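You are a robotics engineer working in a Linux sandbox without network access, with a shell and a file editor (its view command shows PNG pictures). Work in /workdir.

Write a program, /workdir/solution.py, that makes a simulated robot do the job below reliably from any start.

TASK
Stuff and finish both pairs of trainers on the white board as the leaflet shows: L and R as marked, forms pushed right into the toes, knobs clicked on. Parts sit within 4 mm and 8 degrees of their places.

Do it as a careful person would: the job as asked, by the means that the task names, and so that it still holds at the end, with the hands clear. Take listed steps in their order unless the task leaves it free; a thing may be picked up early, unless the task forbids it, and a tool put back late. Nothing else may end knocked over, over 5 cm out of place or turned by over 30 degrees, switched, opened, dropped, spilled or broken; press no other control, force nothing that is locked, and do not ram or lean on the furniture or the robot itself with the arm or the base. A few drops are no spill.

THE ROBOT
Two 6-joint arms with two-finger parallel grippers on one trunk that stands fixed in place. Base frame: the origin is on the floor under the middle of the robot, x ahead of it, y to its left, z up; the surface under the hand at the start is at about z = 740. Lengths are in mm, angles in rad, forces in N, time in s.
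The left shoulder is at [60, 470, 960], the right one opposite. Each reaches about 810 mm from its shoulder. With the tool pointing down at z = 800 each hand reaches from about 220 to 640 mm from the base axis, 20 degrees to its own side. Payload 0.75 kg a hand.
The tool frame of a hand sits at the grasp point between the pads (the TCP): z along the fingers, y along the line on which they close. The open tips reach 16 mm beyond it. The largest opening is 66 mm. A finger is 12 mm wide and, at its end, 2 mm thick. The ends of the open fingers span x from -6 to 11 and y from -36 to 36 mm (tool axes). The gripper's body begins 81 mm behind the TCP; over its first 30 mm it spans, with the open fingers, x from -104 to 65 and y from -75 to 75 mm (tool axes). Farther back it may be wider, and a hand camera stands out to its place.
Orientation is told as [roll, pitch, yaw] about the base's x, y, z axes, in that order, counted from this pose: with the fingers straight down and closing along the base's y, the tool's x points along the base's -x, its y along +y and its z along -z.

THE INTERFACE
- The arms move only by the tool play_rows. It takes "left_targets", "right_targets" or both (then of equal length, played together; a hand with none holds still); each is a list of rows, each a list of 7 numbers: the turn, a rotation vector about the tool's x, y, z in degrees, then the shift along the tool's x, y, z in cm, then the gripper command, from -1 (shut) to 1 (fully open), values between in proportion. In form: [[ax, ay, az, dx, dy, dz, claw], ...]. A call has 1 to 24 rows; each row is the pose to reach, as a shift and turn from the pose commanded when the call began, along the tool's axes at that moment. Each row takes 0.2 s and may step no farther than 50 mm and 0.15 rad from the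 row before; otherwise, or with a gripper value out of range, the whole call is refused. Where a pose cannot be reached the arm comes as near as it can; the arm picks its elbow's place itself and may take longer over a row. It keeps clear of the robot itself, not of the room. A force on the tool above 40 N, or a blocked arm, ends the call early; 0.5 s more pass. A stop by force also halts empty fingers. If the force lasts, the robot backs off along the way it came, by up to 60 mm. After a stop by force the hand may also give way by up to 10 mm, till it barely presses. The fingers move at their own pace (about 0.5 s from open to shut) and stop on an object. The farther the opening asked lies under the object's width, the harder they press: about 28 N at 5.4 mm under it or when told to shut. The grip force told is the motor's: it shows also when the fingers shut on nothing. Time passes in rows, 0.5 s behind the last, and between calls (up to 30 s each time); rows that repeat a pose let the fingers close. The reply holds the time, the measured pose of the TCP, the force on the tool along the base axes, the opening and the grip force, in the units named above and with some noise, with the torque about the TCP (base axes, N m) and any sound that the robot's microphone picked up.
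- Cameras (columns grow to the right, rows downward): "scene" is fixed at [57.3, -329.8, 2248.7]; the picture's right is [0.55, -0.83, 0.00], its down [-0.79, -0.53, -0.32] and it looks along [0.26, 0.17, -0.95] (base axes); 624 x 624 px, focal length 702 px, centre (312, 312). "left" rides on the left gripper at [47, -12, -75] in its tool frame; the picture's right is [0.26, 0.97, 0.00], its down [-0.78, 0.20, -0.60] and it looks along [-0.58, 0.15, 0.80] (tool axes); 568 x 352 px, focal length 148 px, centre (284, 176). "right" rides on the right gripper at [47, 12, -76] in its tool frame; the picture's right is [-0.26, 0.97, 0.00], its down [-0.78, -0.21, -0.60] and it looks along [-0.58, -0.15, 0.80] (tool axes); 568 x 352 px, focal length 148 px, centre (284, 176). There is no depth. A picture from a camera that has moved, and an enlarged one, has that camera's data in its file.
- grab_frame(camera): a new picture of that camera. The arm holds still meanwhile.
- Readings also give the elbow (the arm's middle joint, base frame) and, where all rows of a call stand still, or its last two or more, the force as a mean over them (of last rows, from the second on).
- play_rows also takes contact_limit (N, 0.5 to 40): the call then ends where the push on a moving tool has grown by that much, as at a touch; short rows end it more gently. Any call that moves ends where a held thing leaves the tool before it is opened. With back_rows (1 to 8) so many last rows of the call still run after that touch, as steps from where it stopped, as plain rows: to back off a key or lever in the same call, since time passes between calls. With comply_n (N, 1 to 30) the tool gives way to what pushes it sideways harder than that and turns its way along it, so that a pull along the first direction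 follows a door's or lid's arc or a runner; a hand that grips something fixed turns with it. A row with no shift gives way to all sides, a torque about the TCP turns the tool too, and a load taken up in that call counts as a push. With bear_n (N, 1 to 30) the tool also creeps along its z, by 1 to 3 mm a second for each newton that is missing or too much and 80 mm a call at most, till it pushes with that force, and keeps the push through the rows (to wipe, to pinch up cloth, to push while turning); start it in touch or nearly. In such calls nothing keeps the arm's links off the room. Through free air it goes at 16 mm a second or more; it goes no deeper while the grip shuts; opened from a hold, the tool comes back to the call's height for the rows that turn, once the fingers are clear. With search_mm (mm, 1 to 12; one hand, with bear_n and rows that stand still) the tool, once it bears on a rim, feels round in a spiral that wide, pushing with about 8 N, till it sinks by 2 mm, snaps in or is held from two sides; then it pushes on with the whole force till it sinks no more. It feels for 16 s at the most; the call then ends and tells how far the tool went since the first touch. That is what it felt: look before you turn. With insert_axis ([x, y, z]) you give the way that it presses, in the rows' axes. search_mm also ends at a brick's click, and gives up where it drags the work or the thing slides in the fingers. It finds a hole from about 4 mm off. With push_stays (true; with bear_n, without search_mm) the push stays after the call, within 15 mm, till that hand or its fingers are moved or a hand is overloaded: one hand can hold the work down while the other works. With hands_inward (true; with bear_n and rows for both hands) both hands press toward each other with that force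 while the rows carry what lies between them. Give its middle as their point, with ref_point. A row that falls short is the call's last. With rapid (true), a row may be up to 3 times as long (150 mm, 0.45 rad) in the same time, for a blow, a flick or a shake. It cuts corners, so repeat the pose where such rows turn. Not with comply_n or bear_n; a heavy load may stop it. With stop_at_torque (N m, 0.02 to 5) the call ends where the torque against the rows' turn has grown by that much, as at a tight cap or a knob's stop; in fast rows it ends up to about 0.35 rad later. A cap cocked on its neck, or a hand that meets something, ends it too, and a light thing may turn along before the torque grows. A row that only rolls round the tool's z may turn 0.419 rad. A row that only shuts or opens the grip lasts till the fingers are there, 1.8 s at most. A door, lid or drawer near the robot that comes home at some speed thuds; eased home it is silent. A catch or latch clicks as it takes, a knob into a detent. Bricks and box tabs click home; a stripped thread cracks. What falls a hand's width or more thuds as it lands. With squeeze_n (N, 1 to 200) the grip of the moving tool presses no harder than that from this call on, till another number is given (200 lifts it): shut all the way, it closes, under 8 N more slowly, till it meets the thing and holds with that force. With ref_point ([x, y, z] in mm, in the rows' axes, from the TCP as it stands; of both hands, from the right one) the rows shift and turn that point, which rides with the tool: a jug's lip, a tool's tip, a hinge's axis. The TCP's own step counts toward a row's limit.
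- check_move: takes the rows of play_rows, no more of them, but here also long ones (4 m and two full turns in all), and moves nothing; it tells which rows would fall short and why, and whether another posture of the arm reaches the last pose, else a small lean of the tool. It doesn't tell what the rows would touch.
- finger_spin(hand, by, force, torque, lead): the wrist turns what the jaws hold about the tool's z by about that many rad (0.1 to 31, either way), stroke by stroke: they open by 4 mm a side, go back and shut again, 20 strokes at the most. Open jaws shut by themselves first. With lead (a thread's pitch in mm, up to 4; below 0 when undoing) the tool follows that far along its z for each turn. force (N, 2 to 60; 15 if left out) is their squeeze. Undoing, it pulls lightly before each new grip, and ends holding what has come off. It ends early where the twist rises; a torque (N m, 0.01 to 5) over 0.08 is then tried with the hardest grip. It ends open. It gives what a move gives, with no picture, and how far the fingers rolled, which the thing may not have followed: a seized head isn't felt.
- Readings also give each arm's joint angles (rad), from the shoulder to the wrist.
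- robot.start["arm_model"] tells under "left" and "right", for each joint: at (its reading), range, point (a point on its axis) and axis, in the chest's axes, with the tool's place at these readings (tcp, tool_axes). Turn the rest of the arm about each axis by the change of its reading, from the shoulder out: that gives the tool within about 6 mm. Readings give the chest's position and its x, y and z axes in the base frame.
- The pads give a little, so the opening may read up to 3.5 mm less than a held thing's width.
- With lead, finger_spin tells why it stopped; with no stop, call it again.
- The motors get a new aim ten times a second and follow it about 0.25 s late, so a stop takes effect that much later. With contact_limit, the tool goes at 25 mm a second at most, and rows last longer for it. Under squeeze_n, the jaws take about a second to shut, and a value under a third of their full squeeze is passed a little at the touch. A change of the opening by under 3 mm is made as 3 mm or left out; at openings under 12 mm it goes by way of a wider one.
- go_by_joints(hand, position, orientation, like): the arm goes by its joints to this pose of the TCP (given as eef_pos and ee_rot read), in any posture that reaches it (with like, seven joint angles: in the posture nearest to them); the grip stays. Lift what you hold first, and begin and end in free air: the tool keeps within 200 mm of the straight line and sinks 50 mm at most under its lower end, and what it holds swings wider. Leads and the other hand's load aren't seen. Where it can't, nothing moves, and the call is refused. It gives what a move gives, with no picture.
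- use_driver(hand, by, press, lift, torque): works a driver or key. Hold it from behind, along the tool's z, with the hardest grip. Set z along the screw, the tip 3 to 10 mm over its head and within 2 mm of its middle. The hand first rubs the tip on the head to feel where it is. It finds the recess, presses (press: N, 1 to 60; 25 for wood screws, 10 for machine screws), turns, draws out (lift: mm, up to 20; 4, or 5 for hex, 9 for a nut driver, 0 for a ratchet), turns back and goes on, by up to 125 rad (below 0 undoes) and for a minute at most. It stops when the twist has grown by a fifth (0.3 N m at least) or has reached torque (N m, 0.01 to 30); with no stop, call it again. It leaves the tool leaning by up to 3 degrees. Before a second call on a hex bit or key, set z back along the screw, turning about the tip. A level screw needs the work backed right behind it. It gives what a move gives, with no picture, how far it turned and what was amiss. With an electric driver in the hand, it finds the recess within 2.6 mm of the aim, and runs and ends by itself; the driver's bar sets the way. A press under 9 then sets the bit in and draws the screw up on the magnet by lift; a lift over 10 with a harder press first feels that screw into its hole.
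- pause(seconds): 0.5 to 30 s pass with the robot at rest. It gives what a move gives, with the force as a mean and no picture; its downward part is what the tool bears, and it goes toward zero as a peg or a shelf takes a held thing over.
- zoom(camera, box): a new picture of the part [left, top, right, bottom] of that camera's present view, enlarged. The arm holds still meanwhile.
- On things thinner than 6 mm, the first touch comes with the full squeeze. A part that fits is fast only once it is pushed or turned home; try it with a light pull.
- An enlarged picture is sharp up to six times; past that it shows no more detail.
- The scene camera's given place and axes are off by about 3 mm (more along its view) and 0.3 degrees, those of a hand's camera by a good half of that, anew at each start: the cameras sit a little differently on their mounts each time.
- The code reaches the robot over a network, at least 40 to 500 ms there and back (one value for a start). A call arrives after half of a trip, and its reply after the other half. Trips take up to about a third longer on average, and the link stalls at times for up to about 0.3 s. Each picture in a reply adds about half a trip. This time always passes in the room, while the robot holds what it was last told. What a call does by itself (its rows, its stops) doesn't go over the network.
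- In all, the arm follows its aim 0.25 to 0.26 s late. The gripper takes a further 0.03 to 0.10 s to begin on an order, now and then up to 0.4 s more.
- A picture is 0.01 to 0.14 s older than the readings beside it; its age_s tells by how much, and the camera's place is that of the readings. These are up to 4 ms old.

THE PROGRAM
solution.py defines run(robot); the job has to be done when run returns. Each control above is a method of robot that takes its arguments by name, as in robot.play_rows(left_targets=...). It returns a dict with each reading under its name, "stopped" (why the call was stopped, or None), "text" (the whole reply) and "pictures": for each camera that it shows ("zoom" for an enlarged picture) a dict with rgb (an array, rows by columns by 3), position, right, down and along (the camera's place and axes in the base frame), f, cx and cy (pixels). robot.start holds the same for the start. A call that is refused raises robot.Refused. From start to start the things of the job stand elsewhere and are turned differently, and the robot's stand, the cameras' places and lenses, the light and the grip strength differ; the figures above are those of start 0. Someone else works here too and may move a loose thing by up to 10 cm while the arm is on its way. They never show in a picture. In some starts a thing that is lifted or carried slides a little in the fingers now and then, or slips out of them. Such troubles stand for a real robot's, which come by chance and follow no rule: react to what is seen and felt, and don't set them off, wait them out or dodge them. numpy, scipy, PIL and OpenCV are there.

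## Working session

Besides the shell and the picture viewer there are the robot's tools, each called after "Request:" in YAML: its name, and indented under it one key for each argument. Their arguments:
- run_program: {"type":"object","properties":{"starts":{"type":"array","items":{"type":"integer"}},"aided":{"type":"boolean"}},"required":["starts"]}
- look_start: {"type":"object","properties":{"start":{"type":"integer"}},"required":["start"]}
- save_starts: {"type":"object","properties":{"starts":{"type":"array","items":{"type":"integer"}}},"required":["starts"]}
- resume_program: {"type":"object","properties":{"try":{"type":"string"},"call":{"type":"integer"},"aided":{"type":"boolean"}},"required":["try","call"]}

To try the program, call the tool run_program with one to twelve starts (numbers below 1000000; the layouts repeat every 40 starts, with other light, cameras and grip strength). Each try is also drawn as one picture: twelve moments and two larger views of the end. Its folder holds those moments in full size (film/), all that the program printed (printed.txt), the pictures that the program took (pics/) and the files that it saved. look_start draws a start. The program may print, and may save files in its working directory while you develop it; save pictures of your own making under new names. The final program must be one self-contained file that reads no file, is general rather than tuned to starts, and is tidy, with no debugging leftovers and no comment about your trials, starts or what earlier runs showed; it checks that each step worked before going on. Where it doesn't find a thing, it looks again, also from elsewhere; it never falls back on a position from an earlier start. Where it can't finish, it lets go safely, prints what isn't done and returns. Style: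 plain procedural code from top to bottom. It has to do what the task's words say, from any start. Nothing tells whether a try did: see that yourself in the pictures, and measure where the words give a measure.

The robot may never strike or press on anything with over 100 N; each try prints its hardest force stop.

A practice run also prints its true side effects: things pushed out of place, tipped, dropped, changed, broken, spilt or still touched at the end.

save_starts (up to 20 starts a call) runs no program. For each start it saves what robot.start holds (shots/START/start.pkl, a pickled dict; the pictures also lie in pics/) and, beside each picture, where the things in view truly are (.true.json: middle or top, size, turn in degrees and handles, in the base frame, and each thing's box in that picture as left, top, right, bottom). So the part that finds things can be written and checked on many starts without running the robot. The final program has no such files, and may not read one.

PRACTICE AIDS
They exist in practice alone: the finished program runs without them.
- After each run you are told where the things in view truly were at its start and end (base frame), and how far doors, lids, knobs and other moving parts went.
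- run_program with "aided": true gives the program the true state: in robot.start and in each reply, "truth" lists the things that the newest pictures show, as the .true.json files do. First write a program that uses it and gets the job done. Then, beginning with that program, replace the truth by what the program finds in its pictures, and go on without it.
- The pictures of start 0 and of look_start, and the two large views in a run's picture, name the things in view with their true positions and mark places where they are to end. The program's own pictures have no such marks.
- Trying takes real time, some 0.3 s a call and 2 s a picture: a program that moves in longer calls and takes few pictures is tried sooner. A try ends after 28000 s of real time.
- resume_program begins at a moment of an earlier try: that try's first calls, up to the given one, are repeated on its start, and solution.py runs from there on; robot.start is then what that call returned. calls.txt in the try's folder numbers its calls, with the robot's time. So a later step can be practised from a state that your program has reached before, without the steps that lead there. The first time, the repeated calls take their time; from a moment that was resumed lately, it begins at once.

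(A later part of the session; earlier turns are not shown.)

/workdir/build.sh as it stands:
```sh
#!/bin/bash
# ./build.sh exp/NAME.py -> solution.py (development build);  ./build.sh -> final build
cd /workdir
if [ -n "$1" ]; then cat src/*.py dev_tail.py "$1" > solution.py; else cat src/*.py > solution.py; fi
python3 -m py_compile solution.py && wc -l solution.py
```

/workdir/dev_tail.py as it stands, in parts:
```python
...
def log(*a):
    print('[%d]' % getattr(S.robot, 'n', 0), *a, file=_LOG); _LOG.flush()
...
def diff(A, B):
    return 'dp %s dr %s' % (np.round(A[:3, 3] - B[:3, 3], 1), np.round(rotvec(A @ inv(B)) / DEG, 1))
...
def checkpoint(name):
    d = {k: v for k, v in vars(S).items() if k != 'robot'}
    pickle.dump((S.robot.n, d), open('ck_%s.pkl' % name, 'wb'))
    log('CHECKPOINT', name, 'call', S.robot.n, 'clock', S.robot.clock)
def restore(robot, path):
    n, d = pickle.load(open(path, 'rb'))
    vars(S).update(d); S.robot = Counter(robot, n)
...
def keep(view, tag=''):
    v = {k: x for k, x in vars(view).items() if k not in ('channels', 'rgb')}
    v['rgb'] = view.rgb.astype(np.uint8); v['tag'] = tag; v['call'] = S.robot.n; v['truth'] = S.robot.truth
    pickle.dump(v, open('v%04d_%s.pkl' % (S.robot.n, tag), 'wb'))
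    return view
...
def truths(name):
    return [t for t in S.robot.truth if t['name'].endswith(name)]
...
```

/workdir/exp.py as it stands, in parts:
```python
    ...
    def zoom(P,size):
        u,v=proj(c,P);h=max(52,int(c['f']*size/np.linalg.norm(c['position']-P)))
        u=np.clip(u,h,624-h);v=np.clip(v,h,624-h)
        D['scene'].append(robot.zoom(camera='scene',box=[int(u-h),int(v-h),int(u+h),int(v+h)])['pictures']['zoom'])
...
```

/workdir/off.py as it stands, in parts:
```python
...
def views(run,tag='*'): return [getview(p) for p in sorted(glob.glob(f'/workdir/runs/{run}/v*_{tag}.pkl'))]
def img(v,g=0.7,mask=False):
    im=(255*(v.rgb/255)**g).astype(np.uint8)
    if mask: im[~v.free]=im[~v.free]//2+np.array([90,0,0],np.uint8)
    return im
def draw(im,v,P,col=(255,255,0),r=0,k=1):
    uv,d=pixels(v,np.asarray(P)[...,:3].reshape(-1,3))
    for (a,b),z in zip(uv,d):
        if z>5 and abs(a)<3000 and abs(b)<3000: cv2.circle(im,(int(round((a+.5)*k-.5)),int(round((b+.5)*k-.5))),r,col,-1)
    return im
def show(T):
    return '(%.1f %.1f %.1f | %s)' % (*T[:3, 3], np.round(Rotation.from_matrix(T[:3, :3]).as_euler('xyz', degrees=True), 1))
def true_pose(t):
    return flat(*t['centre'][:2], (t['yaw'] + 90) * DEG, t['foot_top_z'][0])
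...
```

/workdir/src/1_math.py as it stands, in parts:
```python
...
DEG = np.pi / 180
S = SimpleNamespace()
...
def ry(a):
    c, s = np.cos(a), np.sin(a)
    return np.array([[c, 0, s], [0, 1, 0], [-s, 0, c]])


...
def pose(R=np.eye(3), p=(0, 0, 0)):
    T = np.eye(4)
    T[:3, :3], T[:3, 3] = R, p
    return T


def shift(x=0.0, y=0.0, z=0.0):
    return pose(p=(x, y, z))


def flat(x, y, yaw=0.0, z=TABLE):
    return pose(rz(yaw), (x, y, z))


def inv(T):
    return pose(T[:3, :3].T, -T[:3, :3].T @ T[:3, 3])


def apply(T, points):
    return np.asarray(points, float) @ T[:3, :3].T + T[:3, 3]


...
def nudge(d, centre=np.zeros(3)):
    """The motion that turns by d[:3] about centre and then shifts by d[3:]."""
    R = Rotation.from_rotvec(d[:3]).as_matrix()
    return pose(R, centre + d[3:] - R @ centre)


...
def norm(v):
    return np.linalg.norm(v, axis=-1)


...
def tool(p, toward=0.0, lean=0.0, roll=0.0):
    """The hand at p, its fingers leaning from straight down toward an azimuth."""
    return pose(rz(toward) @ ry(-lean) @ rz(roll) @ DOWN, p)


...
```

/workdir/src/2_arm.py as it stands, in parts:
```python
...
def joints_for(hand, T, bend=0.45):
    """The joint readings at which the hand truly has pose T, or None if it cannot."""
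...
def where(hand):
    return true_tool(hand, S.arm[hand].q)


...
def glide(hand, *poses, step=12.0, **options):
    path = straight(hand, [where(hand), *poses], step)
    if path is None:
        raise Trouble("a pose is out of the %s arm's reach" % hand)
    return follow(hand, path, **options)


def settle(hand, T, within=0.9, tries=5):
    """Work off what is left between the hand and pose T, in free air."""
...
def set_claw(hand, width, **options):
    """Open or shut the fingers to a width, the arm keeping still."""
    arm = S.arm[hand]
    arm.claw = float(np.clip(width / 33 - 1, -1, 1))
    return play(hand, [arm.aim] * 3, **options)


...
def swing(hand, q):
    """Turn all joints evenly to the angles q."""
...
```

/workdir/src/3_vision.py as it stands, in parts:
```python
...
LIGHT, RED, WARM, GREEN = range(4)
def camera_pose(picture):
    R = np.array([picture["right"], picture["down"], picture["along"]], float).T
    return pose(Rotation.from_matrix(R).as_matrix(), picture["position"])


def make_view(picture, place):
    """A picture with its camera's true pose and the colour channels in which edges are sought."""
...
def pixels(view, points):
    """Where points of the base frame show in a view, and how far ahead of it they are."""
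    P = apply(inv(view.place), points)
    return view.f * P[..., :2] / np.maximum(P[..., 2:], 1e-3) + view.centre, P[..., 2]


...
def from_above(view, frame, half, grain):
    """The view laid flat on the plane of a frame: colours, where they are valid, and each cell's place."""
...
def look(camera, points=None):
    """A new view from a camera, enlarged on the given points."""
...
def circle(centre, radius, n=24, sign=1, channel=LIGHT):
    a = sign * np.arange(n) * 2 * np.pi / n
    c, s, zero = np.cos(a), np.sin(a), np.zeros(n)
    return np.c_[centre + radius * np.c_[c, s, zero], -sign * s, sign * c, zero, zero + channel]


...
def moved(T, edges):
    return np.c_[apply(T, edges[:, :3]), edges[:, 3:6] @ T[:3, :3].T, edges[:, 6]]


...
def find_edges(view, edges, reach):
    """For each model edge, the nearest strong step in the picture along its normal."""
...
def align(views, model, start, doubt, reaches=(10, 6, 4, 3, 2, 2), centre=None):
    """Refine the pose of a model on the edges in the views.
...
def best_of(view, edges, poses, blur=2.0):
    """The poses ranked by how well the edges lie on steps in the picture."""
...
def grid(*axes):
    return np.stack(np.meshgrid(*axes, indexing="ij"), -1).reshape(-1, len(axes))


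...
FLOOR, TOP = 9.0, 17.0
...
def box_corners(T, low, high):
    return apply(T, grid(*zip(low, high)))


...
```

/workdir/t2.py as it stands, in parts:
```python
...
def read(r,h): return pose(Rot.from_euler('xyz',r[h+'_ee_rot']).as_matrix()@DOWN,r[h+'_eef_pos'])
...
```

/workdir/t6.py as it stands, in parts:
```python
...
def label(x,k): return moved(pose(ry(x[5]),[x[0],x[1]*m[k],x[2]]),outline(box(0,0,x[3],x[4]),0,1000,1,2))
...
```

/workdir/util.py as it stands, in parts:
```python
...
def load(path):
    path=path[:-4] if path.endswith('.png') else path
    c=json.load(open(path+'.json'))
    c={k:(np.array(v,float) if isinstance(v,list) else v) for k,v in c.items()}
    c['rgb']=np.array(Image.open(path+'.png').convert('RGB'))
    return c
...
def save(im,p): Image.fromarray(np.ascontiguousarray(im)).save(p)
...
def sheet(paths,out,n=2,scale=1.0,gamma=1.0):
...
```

View /workdir/w/a.png

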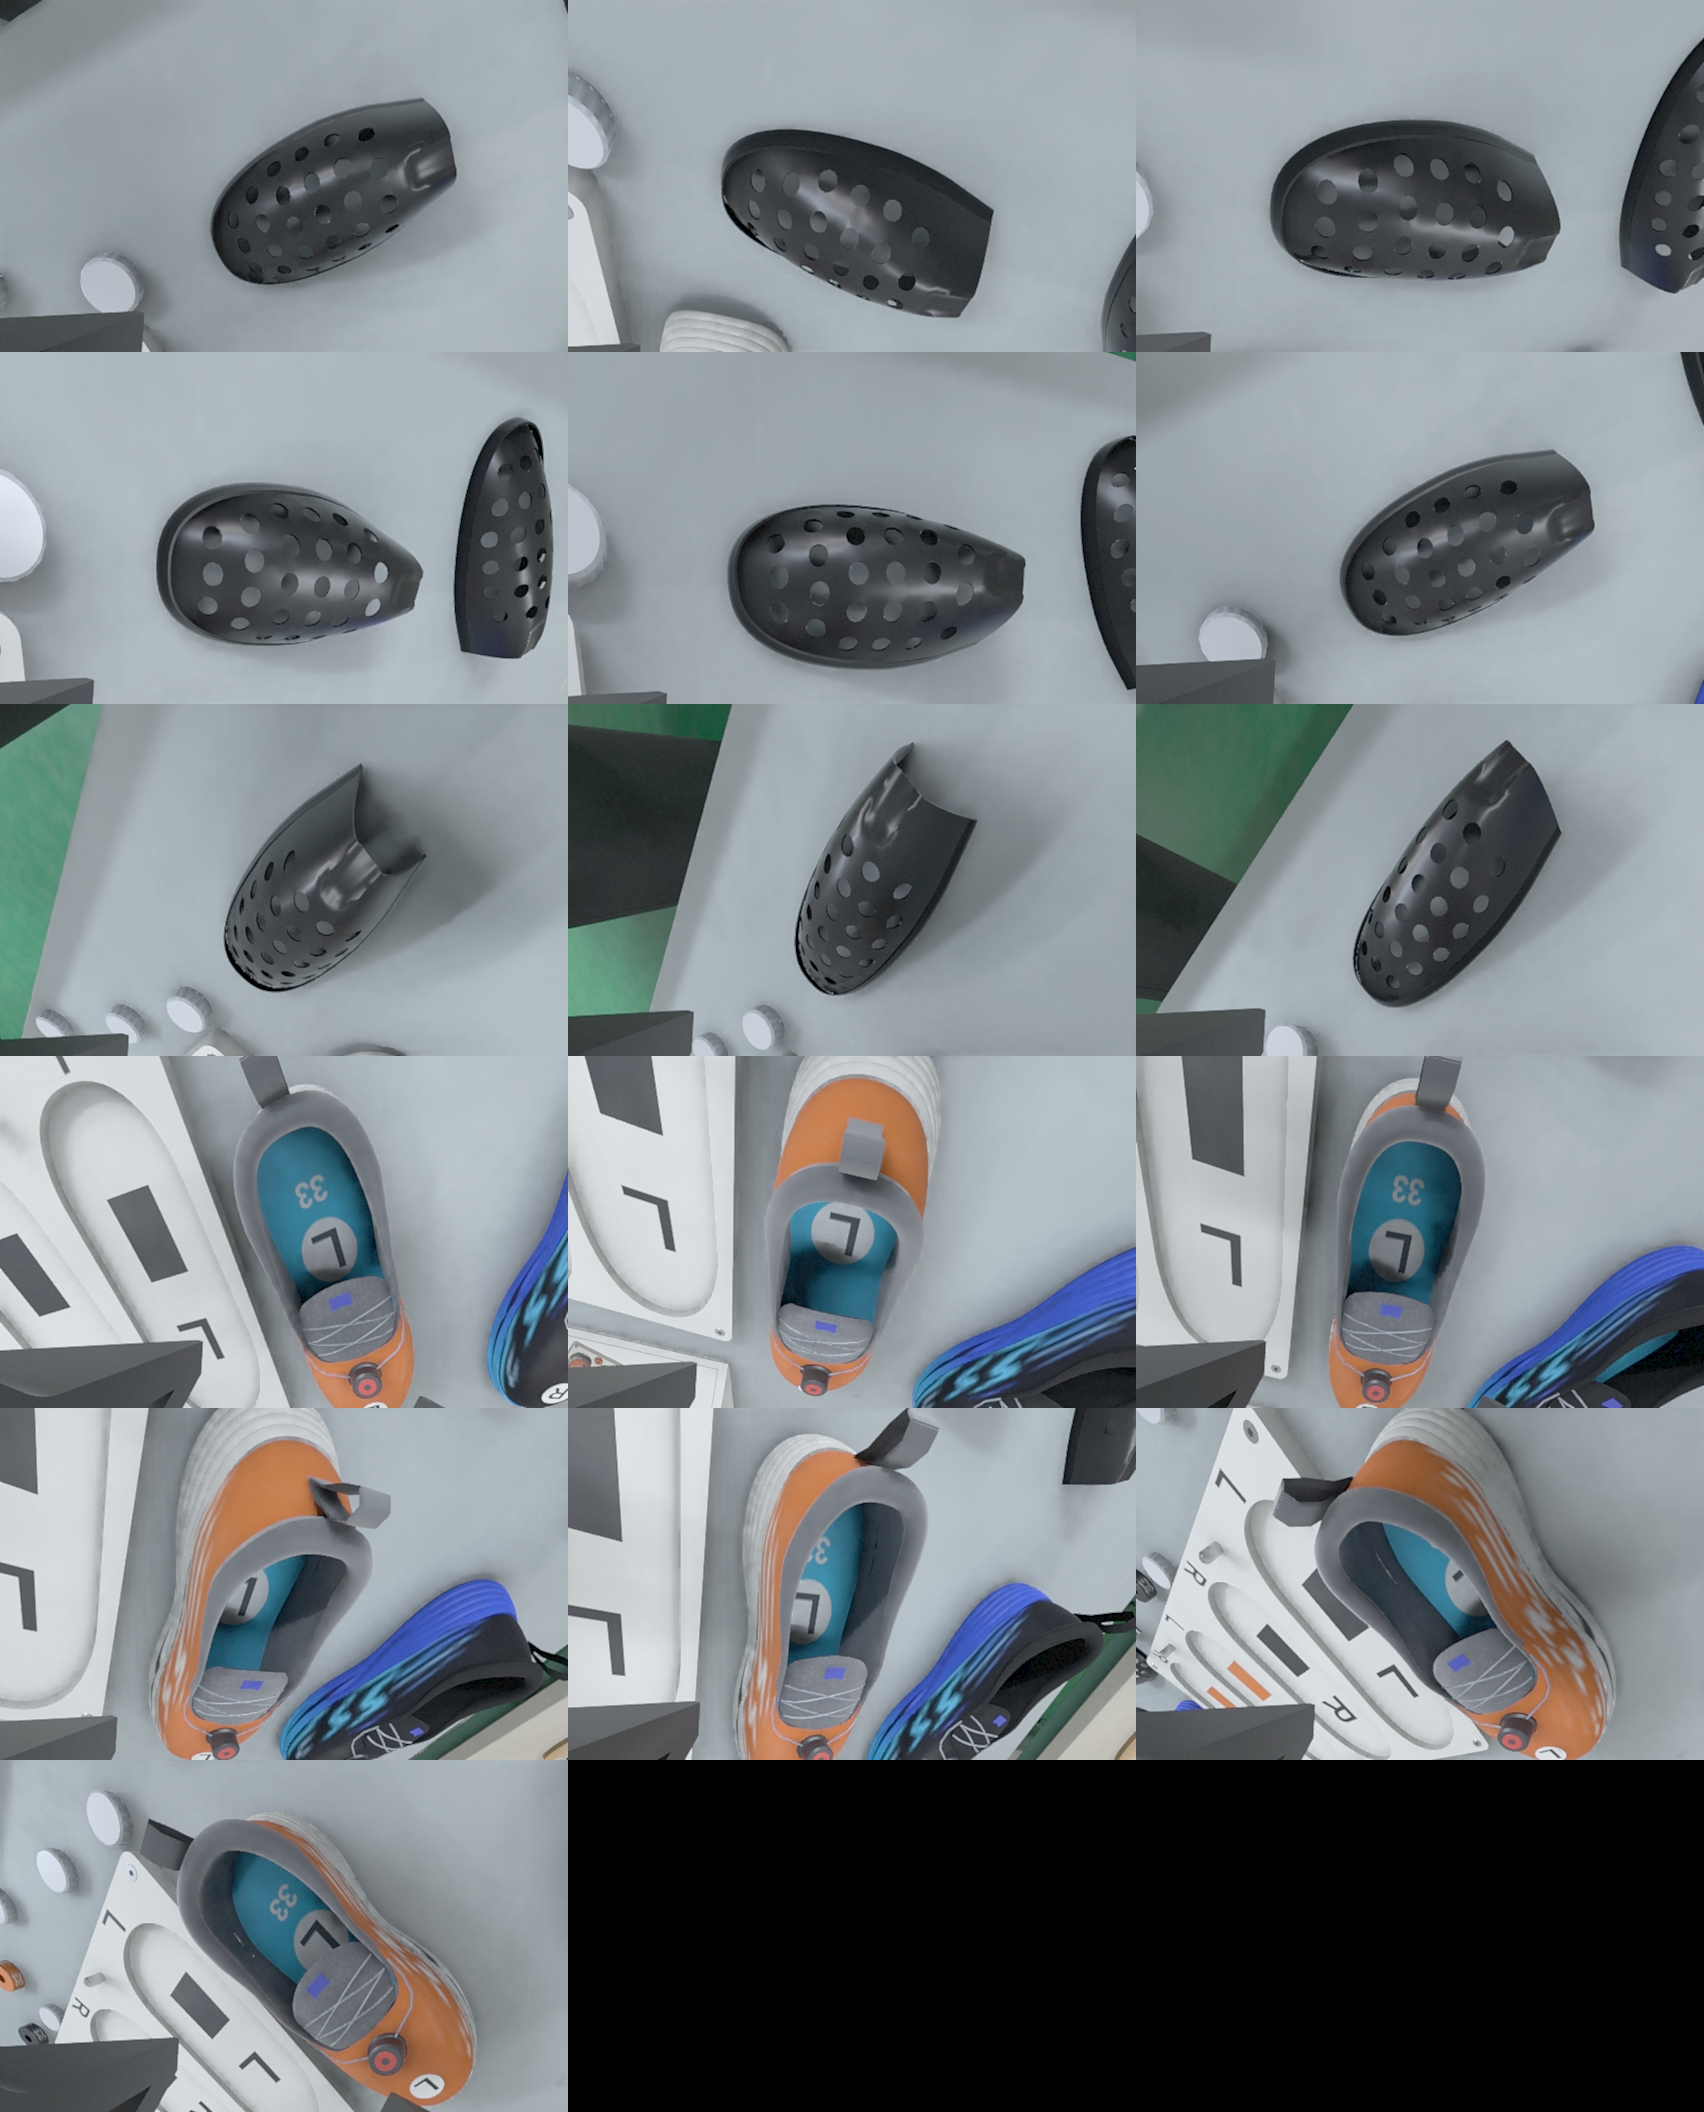

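```bash
cd /workdir && python3 - <<'E'
exec(open('off.py').read())
from scipy import ndimage as ni
V=views('008_start0','form')
F=flat(346+5.8,266+2,-88*DEG)
xs=np.arange(-60,60,.5);ys=np.arange(-36,36,.5);zs=np.arange(0.25,38,.5)
G=grid(xs,ys,zs);P=apply(F,G);ok=np.ones(len(G),bool)
for v in V:
    g=cv2.GaussianBlur(v.rgb.mean(2),(0,0),.7);bg=np.percentile(g,70)
    m=g<bg*0.52
    lab,n=ni.label(m);uv=pixels(v,apply(F,grid(np.arange(-30,30,5),[-10,0,10],[10])))[0].astype(int)
    l=np.bincount(lab[uv[:,1],uv[:,0]])[1:].argmax()+1
    m=ni.binary_fill_holes(ni.binary_closing(lab==l,iterations=3))
    uv=np.round(pixels(v,P)[0]).astype(int);ins=(uv>=0).all(1)&(uv<v.size).all(1)
    ok[ins]&=m[uv[ins,1],uv[ins,0]]
O=ok.reshape(len(xs),len(ys),len(zs))
q=G[ok];print(q.min(0),q.max(0))
for x in range(-54,56,6):
    i=np.argmin(abs(xs-x));s=O[i]
    if not s.any(): continue
    row=[]
    for z in (1,4,7,10,15,20,25,30):
        k=np.argmin(abs(zs-z));yy=ys[s[:,k]]
        row.append('%5.1f/%4.1f'%((yy.min()+yy.max())/2,(yy.max()-yy.min())/2) if len(yy) else ' '*10)
    print('%4d top %4.1f'%(x,zs[s.any(0)].max()),*row)
pickle.dump((xs,ys,zs,O),open('w/formhull.pkl','wb'))
E
```

```text
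[-59.5  -28.5    0.25] [44.5  27.   37.75]
 -54 top 32.2  -0.5/17.5  -0.5/16.5  -0.2/15.8  -0.5/15.0  -0.8/13.8  -1.0/12.5  -1.0/11.0  -1.0/ 8.0
 -48 top 36.8  -0.8/19.2  -0.8/18.2  -0.5/17.5  -0.8/16.8  -0.5/15.5  -1.0/14.0  -0.8/12.8  -1.0/ 9.5
 -42 top 37.8  -0.8/21.2  -0.8/20.2  -0.8/19.2  -0.5/18.5  -1.0/17.0  -1.0/16.0  -0.8/13.8  -1.2/11.2
 -36 top 37.8  -0.8/23.8  -1.0/22.5  -0.8/21.2  -1.0/20.5  -1.0/19.0  -1.0/17.0  -0.8/15.2  -1.5/11.5
 -30 top 37.8  -0.8/25.2  -1.0/24.5  -0.8/23.8  -1.2/22.2  -1.0/20.0  -1.0/18.5  -1.0/16.0  -1.8/11.8
 -24 top 37.8  -0.8/26.2  -0.8/25.8  -0.8/24.8  -1.2/23.2  -1.2/20.8  -1.0/18.5  -1.0/16.0  -2.0/11.5
 -18 top 37.8  -0.8/27.2  -1.0/26.5  -0.5/25.5  -0.2/24.2  -0.2/21.8  -0.5/19.0  -1.2/15.8  -2.2/11.2
 -12 top 37.8  -0.8/27.2  -1.0/27.0  -0.8/25.8   0.0/24.5  -0.5/21.5  -1.0/18.5  -1.8/15.2  -2.8/10.8
  -6 top 37.8  -0.8/27.2  -0.8/26.2  -0.5/25.5  -0.5/24.0  -1.0/21.5  -1.0/18.0  -1.5/14.0  -3.0/ 9.5
   0 top 37.8  -1.0/27.0  -1.0/27.0  -1.0/26.0  -1.2/23.8  -1.5/20.5  -1.5/17.0  -2.8/12.8  -3.5/ 8.5
   6 top 37.8  -0.8/26.8  -1.2/26.2  -1.0/25.5  -1.2/23.8  -1.5/20.5  -2.5/16.0  -3.2/11.8  -4.5/ 7.5
  12 top 35.2  -0.8/26.2  -1.2/25.8  -1.2/24.8  -1.0/23.0  -2.2/18.8  -3.2/14.2  -4.0/10.0  -5.0/ 5.5
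  18 top 30.8  -1.0/25.0  -0.8/24.8  -1.0/23.5  -1.8/21.2  -2.8/16.8  -3.2/12.2  -3.8/ 7.8  -4.2/ 2.8
  24 top 25.2  -1.0/23.5  -1.0/23.0  -1.2/21.8  -1.5/19.5  -2.2/14.8  -2.5/10.0  -2.8/ 4.2           
  30 top 19.8  -1.2/20.8  -1.2/20.2  -1.5/19.5  -1.5/16.5  -1.8/11.8  -5.2/ 0.2                      
  36 top 13.8  -1.2/17.2  -1.5/16.5  -1.5/15.5  -1.2/12.2                                            
  42 top  7.8  -1.2/10.8  -1.5/10.0  -2.2/ 7.2                                                       
```

```bash
cd /workdir && cat > t10.py <<'E'
exec(open('off.py').read())
from scipy.interpolate import PchipInterpolator as I
V=views('008_start0','form');F0=[flat(351.5,274.5,-88*DEG)]*len(V);own=[0]*len(V)
for run in ('004_start4','004_start16'):
    s=run.split('start')[1]
    T=json.load(open(glob.glob(f'shots/{s}/pics/*scene*.true.json')[0]))['things']
    for f in sorted(glob.glob(f'runs/{run}/pics/*zoom.png')):
        c=util.load(f);v=make_view(c,camera_pose(c))
        for t in T:
            if t['name'].endswith('form'):
                uv=pixels(v,np.array(t['centre']))[0]
                if norm(uv-312)<70:
                    P=true_pose(t)
                    V.append(v);F0.append(P);own.append(max(own)+1)
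                    d=apply(inv(P),v.place[:3,3]);print(f,d/norm(d))
KX=np.array([-51,-40,-25,-10,5,20,32,42,48,51.])
w0=np.array([19,23,27,28,28,25.5,22,16,9,1.]);h0=np.array([31,32,31.5,30,27,22,17,11,8,6.])
def surf(w,h,sh):
    x=np.r_[np.arange(-51,40,4),42,44,46,48,49.5,50.5,51];t=np.linspace(0,np.pi/2,9)
    W,H=I(KX,w)(x)[:,None],I(KX,h)(x)[:,None]
    y=np.c_[W,(W-sh[3])*np.cos(t).clip(0)**sh[0]];z=np.c_[0*W,sh[2]+(H-sh[2])*np.sin(t)**sh[1]]
    P=np.stack([x[:,None]+0*y,y,z],-1).reshape(-1,3)
    return np.vstack([P,P*[1,-1,1]])
def outline(v,T,P):
    uv=pixels(v,apply(T,P))[0];i=cv2.convexHull(uv.astype(np.float32),returnPoints=False)[:,0]
    return i
def edges(P,i,n=None):
    a,b=P[i],P[np.roll(i,-1)];L=norm(b-a);k=L>0.5
    return np.c_[((a+b)/2)[k],((a-b)/np.maximum(L,1e-6)[:,None])[k],np.zeros(k.sum())],k
def poses(x): return [nudge(np.r_[0,0,x[24+3*o]*DEG,x[25+3*o:27+3*o],0],F[:3,3])@F for o,F in zip(own,F0)]
x0=np.r_[w0,h0,1,1,5,0.5,np.zeros(3*(max(own)+1))];sig=np.r_[[3]*20,.4,.4,2,1,[3,8,8]*(max(own)+1)];x=x0.copy()
P=surf(w0,h0,x0[20:24])
for k,(v,F) in enumerate(zip(V,F0)):
    if own[k]:
        E=edges(P,outline(v,F,P))[0]
        c=[nudge(np.r_[0,0,0,a,b,0])@F for a,b in grid(np.arange(-16,17,1.5),np.arange(-16,17,1.5))]
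        F0[k]=best_of(v,E,c,4)[0]
for reach in (12,8,6,4,3,3,2,2):
    P=surf(x[:10],x[10:20],x[20:24]);obs=[]
    for v,T in zip(V,poses(x)):
        i=outline(v,T,P);E,k=edges(P,i);obs.append((i,k,find_edges(v,moved(T,E),reach)))
    def res(y):
        P=surf(y[:10],y[10:20],y[20:24]);r=[]
        for v,T,(i,k,(uv,n,w,vis)) in zip(V,poses(y),obs):
            M=((P[i]+P[np.roll(i,-1)])/2)[k];r.append(np.sqrt(w)*np.sum((uv-pixels(v,apply(T,M))[0])*n,1))
        return np.concatenate(r+[(y-x0)/sig])
    s=least_squares(res,x,loss='cauchy',f_scale=.3*reach,max_nfev=8);x=s.x
    print(reach,np.median(abs(s.fun)),np.mean(abs(s.fun)<1))
print(x[:10],x[10:20],x[20:27],sep='\n')
P=surf(x[:10],x[10:20],x[20:24]);ims=[]
for v,T in list(zip(V,poses(x)))[5:]:
    ims.append(draw(img(v,.55),v,apply(T,P))[:,:568][(136 if v.size[1]>400 else 0):][:352])
util.sheet(ims[:9],'w/a.png',3,1)
E
python3 t10.py
```

```text
runs/004_start4/pics/006_zoom.png [-0.35 -0.39  0.85]
runs/004_start4/pics/008_zoom.png [-0.63 -0.11  0.77]
runs/004_start4/pics/010_zoom.png [ 0.77 -0.37  0.53]
runs/004_start4/pics/012_zoom.png [-0.82 -0.33  0.47]
runs/004_start16/pics/006_zoom.png [ 0.37 -0.43  0.83]
runs/004_start16/pics/008_zoom.png [0.45 0.13 0.88]
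runs/004_start16/pics/010_zoom.png [-0.06  0.03  1.  ]
runs/004_start16/pics/012_zoom.png [-0.12 -0.08  0.99]
12 0.5561849154713656 0.7329450915141431
8 0.5440174979415405 0.7145454545454546
6 0.4695110633083263 0.808256880733945
4 0.342279275439311 0.8720472440944882
3 0.29984761263378623 0.8841405508072174
3 0.2753040754084896 0.8998988877654196
2 0.17134892475670604 0.9284274193548387
2 0.15539707907760464 0.9311701081612586
[17.62 20.94 25.27 27.4  27.48 25.98 22.81 17.39 10.15  2.72]
[ 30.79  33.46  31.78  28.78  24.67  19.63  15.33  12.02   7.   103.28]
[ 0.51  2.98  6.49  1.12 -0.21 -0.97 -0.83]/workdir/t10.py:21: RuntimeWarning: divide by zero encountered in power
  y=np.c_[W,(W-sh[3])*np.cos(t).clip(0)**sh[0]];z=np.c_[0*W,sh[2]+(H-sh[2])*np.sin(t)**sh[1]]
/workdir/t10.py:45: RuntimeWarning: invalid value encountered in add
  M=((P[i]+P[np.roll(i,-1)])/2)[k];r.append(np.sqrt(w)*np.sum((uv-pixels(v,apply(T,M))[0])*n,1))
/workdir/src/1_math.py:60: RuntimeWarning: invalid value encountered in matmul
  return np.asarray(points, float) @ T[:3, :3].T + T[:3, 3]
```

View /workdir/w/a.png

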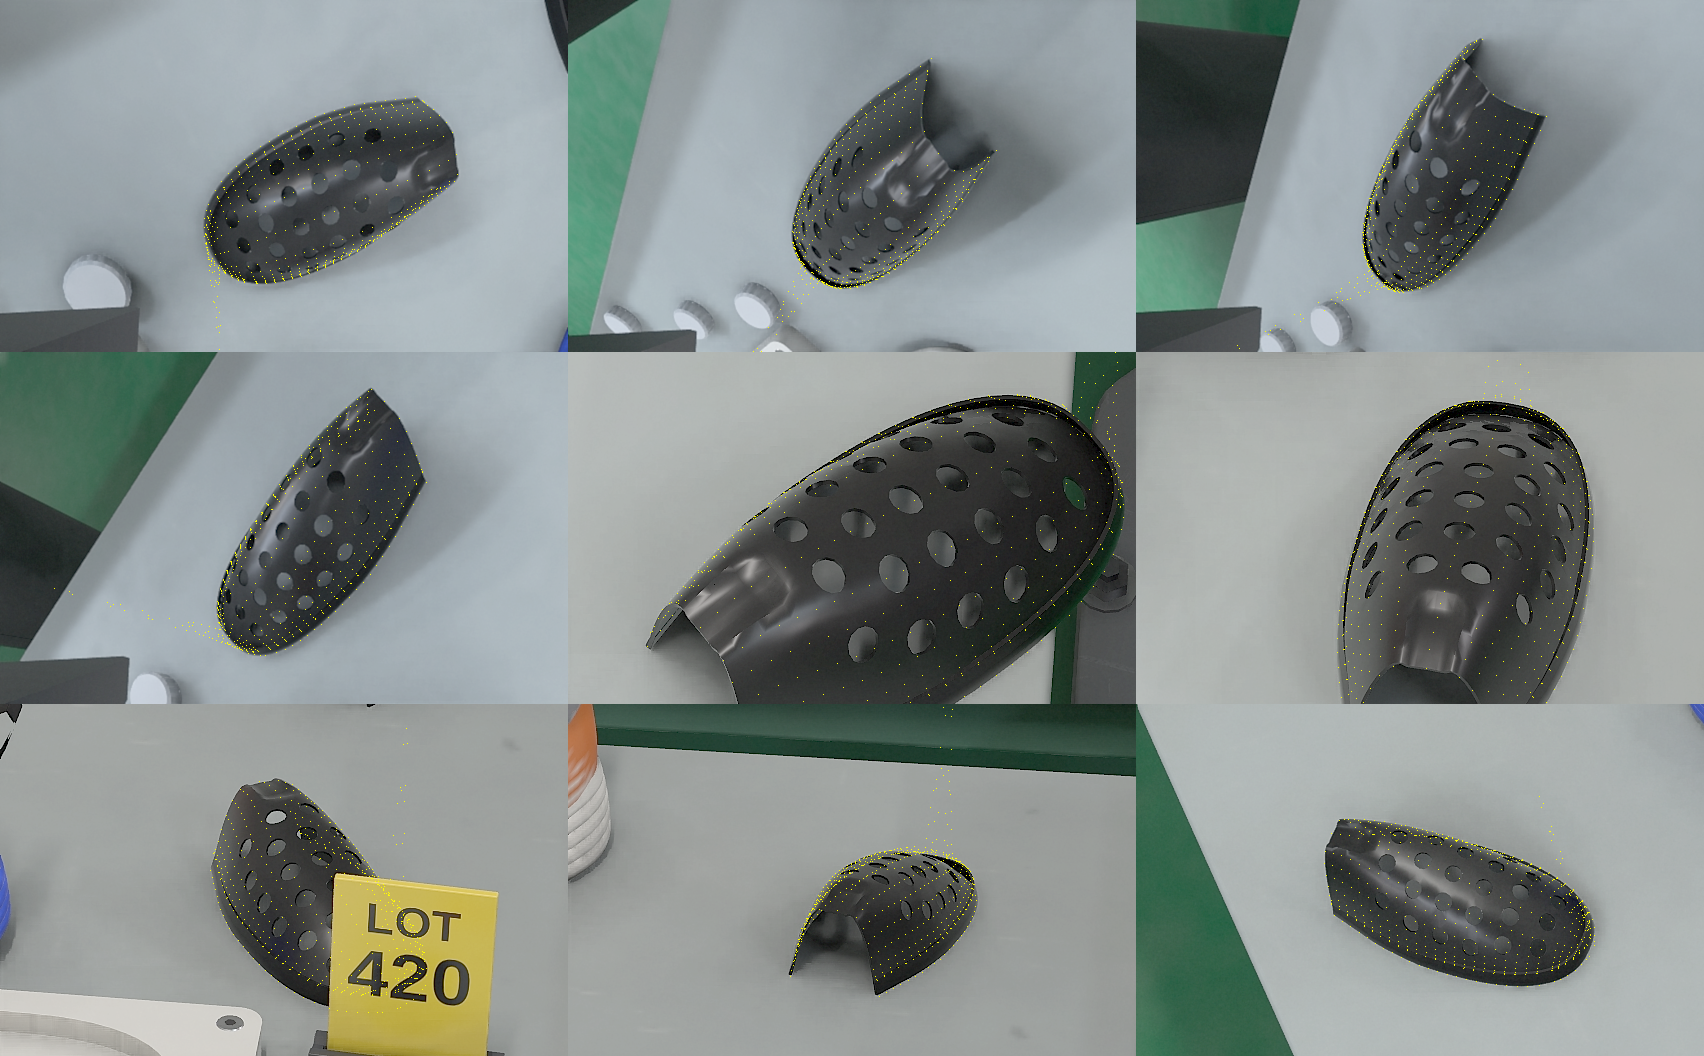

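```bash
cd /workdir && sed -i 's/sig=np.r_\[\[3\]\*20,.4,.4,2,1,/sig=np.r_[[3]*10,[1]*8,.02,.02,.1,.1,.5,.3,/; s/h0=np.array(\[31,32,31.5,30,27,22,17,11,8,6.\])/h0=np.array([30,32,31.5,29,25,20,15,10,7,6.5])/; s/x0=np.r_\[w0,h0,1,1,5,0.5/x0=np.r_[w0,h0,1,1,6.4,1/' t10.py && python3 t10.py 2>&1 | tail -4 && python3 - <<'E'
exec(open('off.py').read())
V=views('008_start0','shoe')
ims=[]
# refine shoe pose on ring/disc/label
SH=np.vstack([circle([41.4,.6,77.6],5.86,20,-1,RED),moved(pose(ry(.23),[79.6,-1.1,53.9]),circle([0,0,0],10.1,24,-1))])
F=flat(518+5.8,232+8,7*DEG)
f=align(V,lambda *_:SH,F,[.001,.001,.05,5,5,.01],(10,6,4,3,2));print(show(f.pose),f.met,f.share);F=f.pose
pickle.dump(F,open('w/F0.pkl','wb'))
for v in V:
    d=apply(inv(F),v.place[:3,3]);print(d)
for i,z in ((2,68),(2,78),(0,68)):
    rgb,_,_=from_above(V[i],F@shift(-30,0,z),(90,45),.2)
    ims.append(util.grid((255*(rgb/255)**.6).astype(np.uint8),60,45,.2,10))
util.sheet(ims,'w/b.png',3)
E
```

```text
2 0.12958714779085811 0.9274563820018366
[17.61 20.88 25.24 27.4  27.46 25.94 22.83 17.39  9.97  0.69]
[30.86 33.41 31.5  28.76 24.68 20.06 14.92 24.51  7.    6.5 ]
[ 0.5   2.98  6.29  1.07 -0.24 -0.96 -0.87]
(522.3 240.4 740.0 | [-0.   0.   6.5]) 147 0.7205882352941176
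[-75.75  11.38 261.09]
[-172.69   -3.5   213.71]
[-96.15 -13.08 256.84]
[-146.5   -90.37  211.43]
[-84.06 -98.03 237.29]
[-66.48 122.28 217.32]
[-13.76  69.65 250.27]
```

View /workdir/w/b.png

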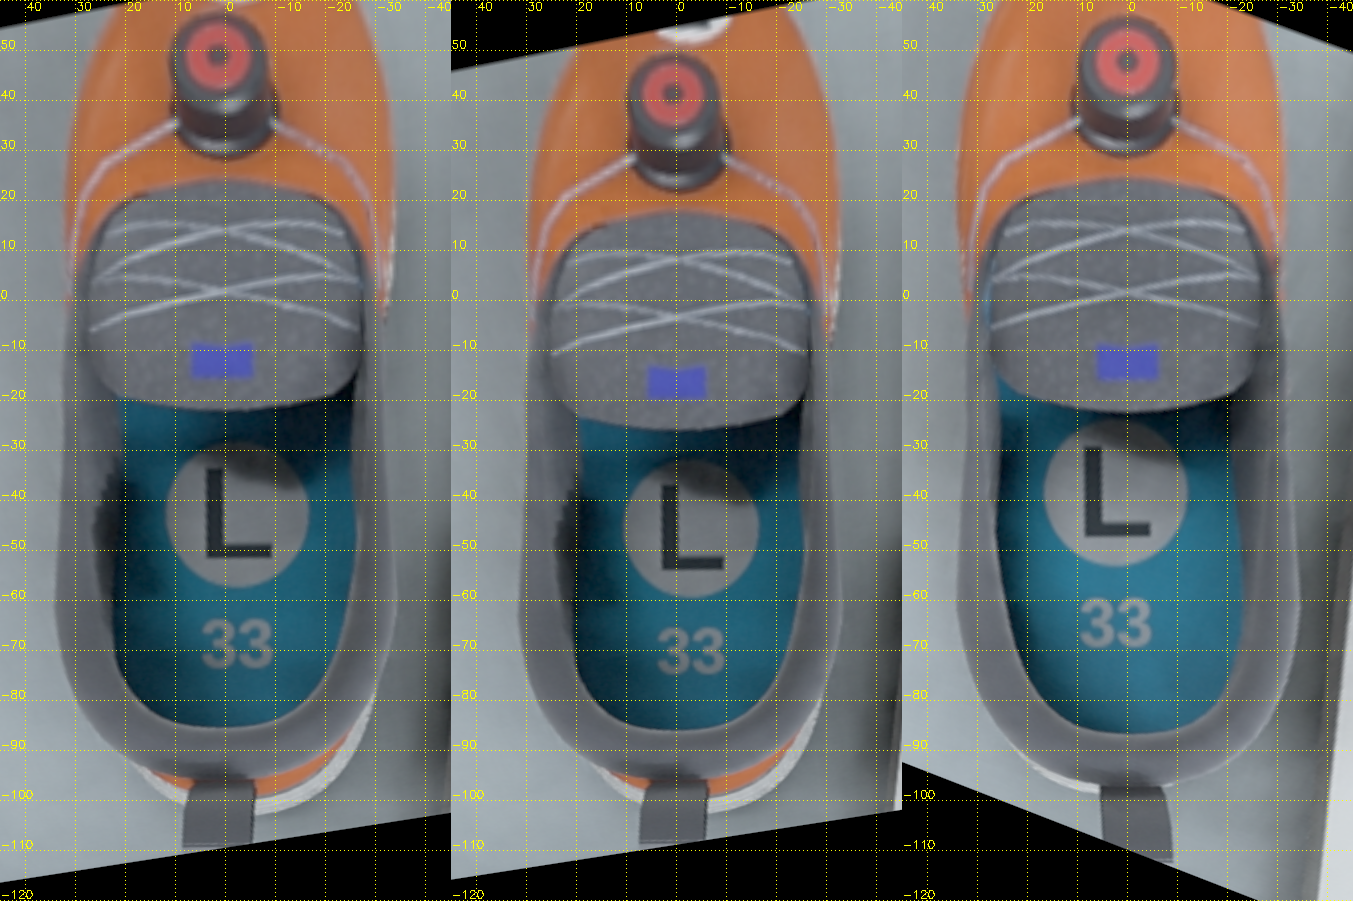

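```bash
cd /workdir
cat > exp/e3.py <<'E'
TIP = shift(4, 0, 16)
def tip(p, toward=0, lean=0, roll=0): return tool(p, toward, lean, roll) @ inv(TIP)
SH = np.vstack([circle([41.4, .6, 77.6], 5.86, 20, -1, RED), moved(pose(ry(.23), [79.6, -1.1, 53.9]), circle([0, 0, 0], 10.1, 24, -1))])
def tr(name, p):
    t = min(truths(name), key=lambda t: norm(np.array(t['centre'][:2]) - p[:2]))
    return {k: t[k] for k in t if k in ('centre', 'yaw', 'tilt', 'foot_top_z', 'now')}
def snap(p, tag, r=130):
    keep(look('scene', box_corners(shift(*p), (-r, -r, -40), (r, r, 40))), tag)
def experiment(robot):
    restore(robot, '/workdir/runs/007_start0/ck_cal.pkl')
    h = 'left'; arm = S.arm[h]
    F = flat(522.3, 240.4, 6.5 * DEG)
    to, lean = -20 * DEG, 35 * DEG
    post = apply(F, [41.4, .6, 66.5])
    G = tip(post + 5 * np.array([np.cos(to), np.sin(to), 0]), to, lean)
    arm.claw = 40 / 33 - 1
    swing(h, joints_for(h, shift(z=110) @ G))
    glide(h, shift(z=25) @ G); settle(h, shift(z=25) @ G)
    keep(look(h), 'above')
    glide(h, G, step=6); settle(h, G, 1.2, 2); log(diff(where(h), G))
    set_claw(h, 0); log('width', arm.width, S.robot.last['text'][-200:])
    held = inv(where(h)) @ F
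    keep(look(h), 'held'); log(tr('trainer', post))
    log(glide(h, shift(z=70) @ G, step=8)); log(diff(where(h), shift(z=70) @ G), arm.width, arm.force)
    keep(look(h), 'lift'); log(tr('trainer', post))
    B = S.board @ flat(2, 150, 0, FLOOR)
    P = B @ inv(held)
    log(glide(h, shift(z=60) @ P)); settle(h, shift(z=60) @ P); log(arm.lead * 1000)
    keep(look(h), 'over'); log(tr('trainer', B[:3, 3])); snap(B[:3, 3] + [0, 0, 80], 'over')
    log(glide(h, P, step=6)); log(diff(where(h), P), arm.force)
    keep(look(h), 'down'); log(tr('trainer', B[:3, 3]))
    set_claw(h, 36)
    glide(h, shift(-20, 0, 100) @ P)
    keep(look(h), 'done'); log(tr('trainer', B[:3, 3]))
    swing(h, joints_for(h, tool([340, 290, 930], -0.6, 0.3)))
    snap(B[:3, 3] + [0, 0, 30], 'done')
    checkpoint('shoe')
E
./build.sh exp/e3.py
```

```text
709 solution.py
```

Request:
resume_program:
  try: "007_start0"
  call: 35
  aided: true

```text
start 0: the program ran to its end; ended at 109 s after 29 calls; force stops 0; side effects: none; picture: runs/009_start0/film.png
truly, at the start (base frame, mm): small black trainer middle [519.0, -297.0, 787.0], turned -91.0 degrees; small shoe form middle [325.0, 401.0, 756.0], turned 115.0 degrees; small black trainer middle [537.0, 396.0, 787.0], turned -108.0 degrees; small shoe form middle [346.0, 266.0, 756.0], turned -178.0 degrees; small orange trainer middle [518.0, 232.0, 787.0], turned -83.0 degrees; small shoe form middle [343.0, -305.0, 756.0], turned -3.0 degrees; small orange trainer middle [615.0, -448.0, 787.0], turned 75.0 degrees; small shoe form middle [412.0, -503.0, 756.0], turned -51.0 degrees; black size ring middle [330.0, -93.0, 747.0], turned 17.0 degrees; orange size ring middle [291.0, -39.0, 747.0], turned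 -9.0 degrees; yellow lot card middle [306.0, -212.0, 782.0], turned -7.0 degrees; lacing knob middle [340.0, 165.0, 746.0], turned -17.0 degrees; lacing knob middle [315.0, 103.0, 746.0], turned -178.0 degrees; lacing knob middle [274.0, 27.0, 746.0], turned -160.0 degrees; lacing knob middle [344.0, -41.0, 746.0], turned 88.0 degrees; small orange left trainer tongue middle [520.0, 233.0, 805.0], turned to 0.0 degrees (shut -40.0, open 75.0)
truly, at the end (base frame, mm): small black trainer middle [519.0, -297.0, 787.0], turned -91.0 degrees; small shoe form middle [325.0, 401.0, 756.0], turned 115.0 degrees; small black trainer middle [537.0, 396.0, 787.0], turned -108.0 degrees; small shoe form middle [346.0, 266.0, 756.0], turned -178.0 degrees; small orange trainer middle [489.0, 114.0, 795.0], turned -89.0 degrees; small shoe form middle [343.0, -305.0, 756.0], turned -3.0 degrees; small orange trainer middle [615.0, -448.0, 787.0], turned 75.0 degrees; small shoe form middle [412.0, -503.0, 756.0], turned -51.0 degrees; black size ring middle [330.0, -93.0, 747.0], turned 17.0 degrees; orange size ring middle [291.0, -39.0, 747.0], turned -9.0 degrees; yellow lot card middle [306.0, -212.0, 782.0], turned -7.0 degrees; lacing knob middle [340.0, 165.0, 746.0], turned -17.0 degrees; lacing knob middle [315.0, 103.0, 746.0], turned -178.0 degrees; lacing knob middle [274.0, 27.0, 746.0], turned -160.0 degrees; lacing knob middle [344.0, -41.0, 746.0], turned 88.0 degrees; small orange left trainer tongue middle [491.0, 114.0, 813.0], turned to 0.2 degrees (shut -40.0, open 75.0)
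truly, parts that move: small orange left trainer tongue turns from -40 (shut) to 75 (open) degrees: 0 at the start, 0 to 0.3 on the way, 0.2 at the end
```

```bash
cd /workdir && cat > last.py <<'E'
"python3 last.py [tagglob] [cols] [scale] [run]: sheet of kept views of the newest run + its log"
exec(open('/workdir/off.py').read())
a=sys.argv[1:]+[None]*4
run=a[3] or sorted(glob.glob('/workdir/runs/*'))[-1].split('/')[-1]
print(run);print(open(f'/workdir/runs/{run}/log.txt').read()[-5000:])
V=views(run,a[0] or '*');ims=[]
for v in V:
    im=img(v,.6)
    if im.shape[0]>400: im=cv2.resize(im,(568,568),interpolation=cv2.INTER_AREA)[108:460]
    ims.append(cv2.putText(im.copy(),f'{v.call} {v.tag}',(4,16),0,.55,(255,255,0),1))
if ims: util.sheet(ims,'/workdir/w/a.png',int(a[1] or 3),float(a[2] or .8))
E
python3 last.py
```

```text
009_start0
[45] dp [-0.2 -0.3 -0.5] dr [-0.2 -0.  -0.2]
[46] width 20.4 _elbow: [47.9, -427.1, 1262.9]
left joints allow a turn about the tool's z of: [3.316, -2.793]
chest position: [-0.2, 0.1, 959.9]
chest axes: [[1.0, 0.0, 0.0001], [0.0, 1.0, 0.0], [-0.0001, 0.0, 1.0]]
[47] {'centre': [518.0, 233.0, 787.0], 'yaw': -83.0, 'tilt': 0, 'foot_top_z': [740.0, 834.0]}
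[48] None
[48] dp [-0.6  2.5 -5.3] dr [ 0.5  0.6 -0.2] 20.4 [ -1.4   0.1 -11.1]
[49] {'centre': [517.0, 235.0, 852.0], 'yaw': -83.0, 'tilt': 1, 'foot_top_z': [804.0, 900.0]}
[50] None
[55] [[ -2.84 -47.09 -12.06   0.02  -6.3    0.69]
 [  3.75  -7.71   0.89  -2.38  -4.17  10.59]]
[56] {'centre': [491.0, 114.0, 857.0], 'yaw': -89.0, 'tilt': 1, 'foot_top_z': [809.0, 905.0]}
[58] None
[58] dp [-1.4 -1.2 -0.4] dr [-0.4 -0.  -0.1] [ 3.6 -2.3  5.8]
[59] {'centre': [489.0, 114.0, 795.0], 'yaw': -89.0, 'tilt': 0, 'foot_top_z': [748.0, 843.0]}
[62] {'centre': [489.0, 114.0, 795.0], 'yaw': -89.0, 'tilt': 0, 'foot_top_z': [748.0, 842.0]}
[64] CHECKPOINT shoe call 64 clock 109.0
```

View /workdir/w/a.png

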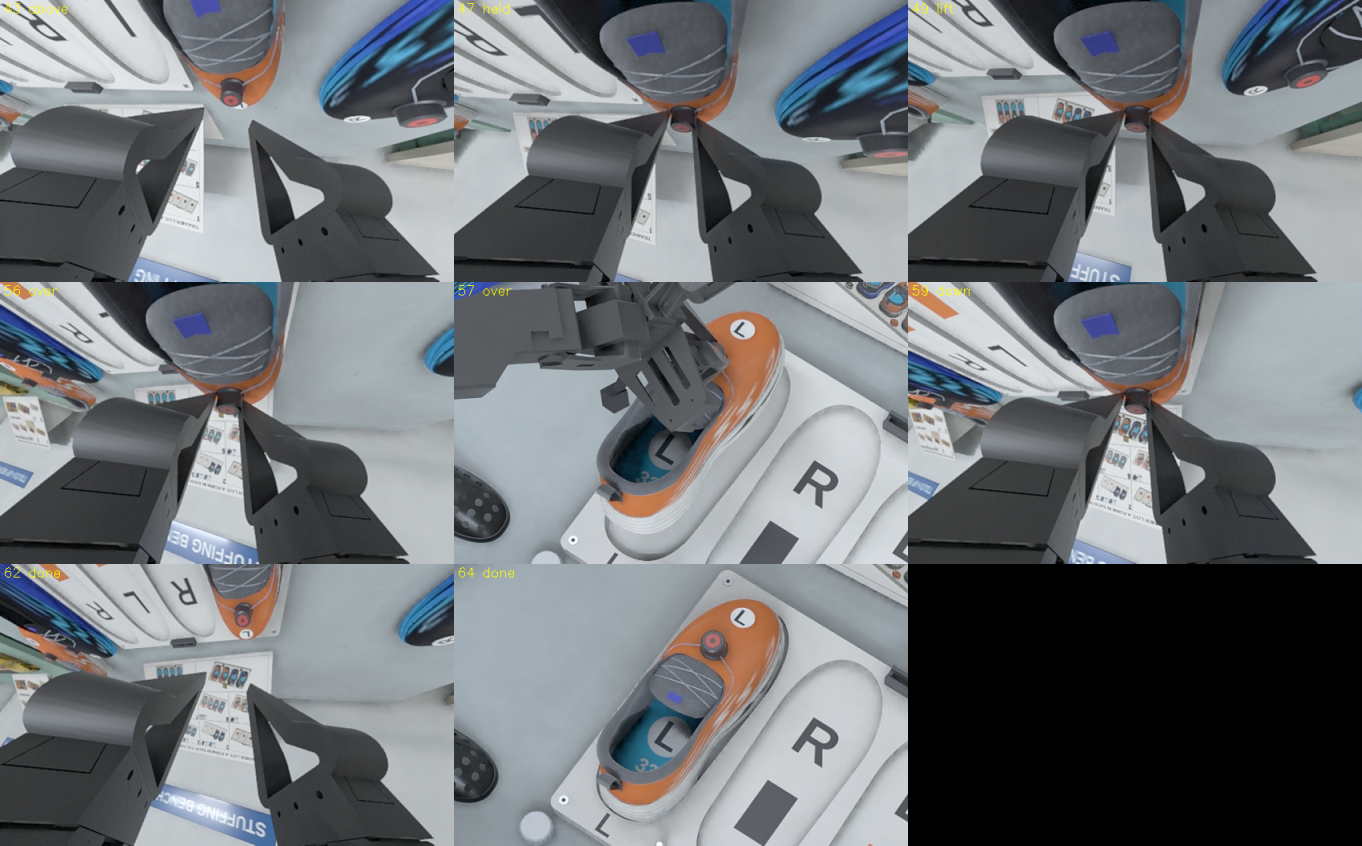

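```bash
cd /workdir && ls runs/009_start0/film; python3 -c "
from PIL import Image
im=Image.open('runs/009_start0/film.png');print(im.size)
w,h=im.size;im.crop((0,h-w//2-10,w,h)).save('w/b.png')"
```

```text
00_68s.png
01_73s.png
02_73s.png
03_80s.png
04_87s.png
05_87s.png
06_92s.png
07_92s.png
08_98s.png
09_104s.png
10_104s.png
11_109s.png
(1280, 1000)
```

View /workdir/w/b.png

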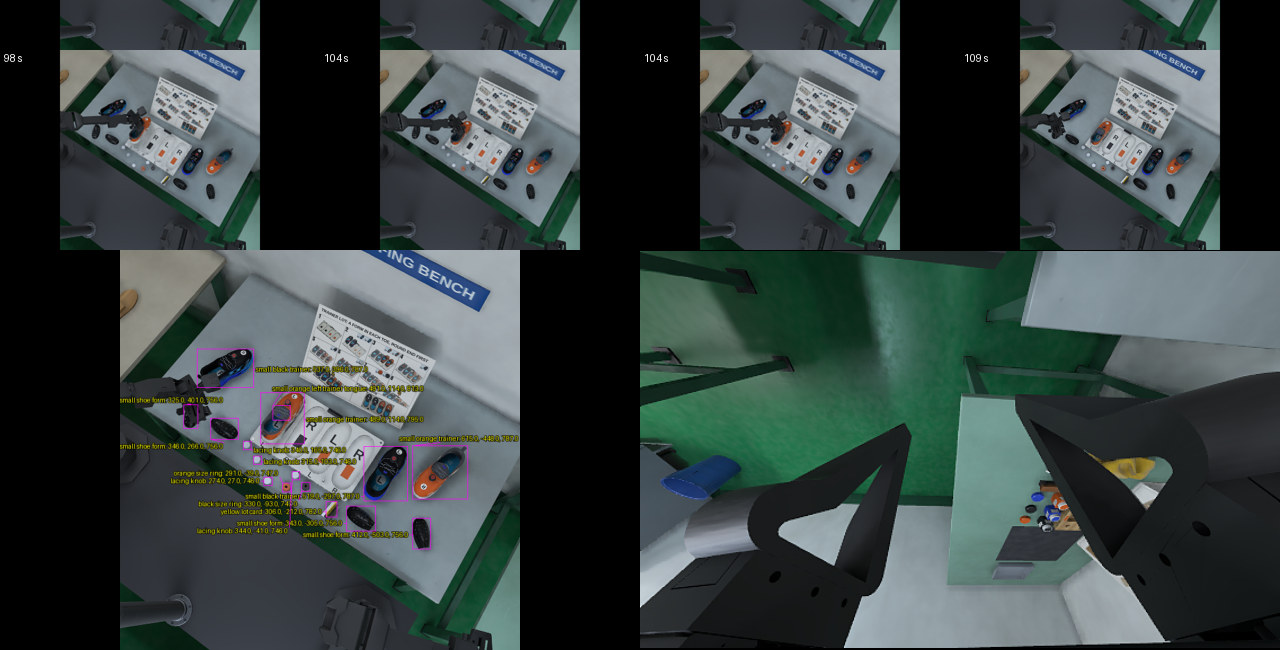

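```bash
cd /workdir && python3 - <<'E'
import cv2,numpy as np,util
im=np.array(util.Image.open('w/leaf5.png').convert('RGB'))
c=im[415:695,160:670];c=cv2.resize(c,None,fx=3,fy=3,interpolation=cv2.INTER_CUBIC)
c=(255*(c/255.)**.7).astype(np.uint8)
util.save(c,'w/b.png')
E
```

```text
(no output)
```

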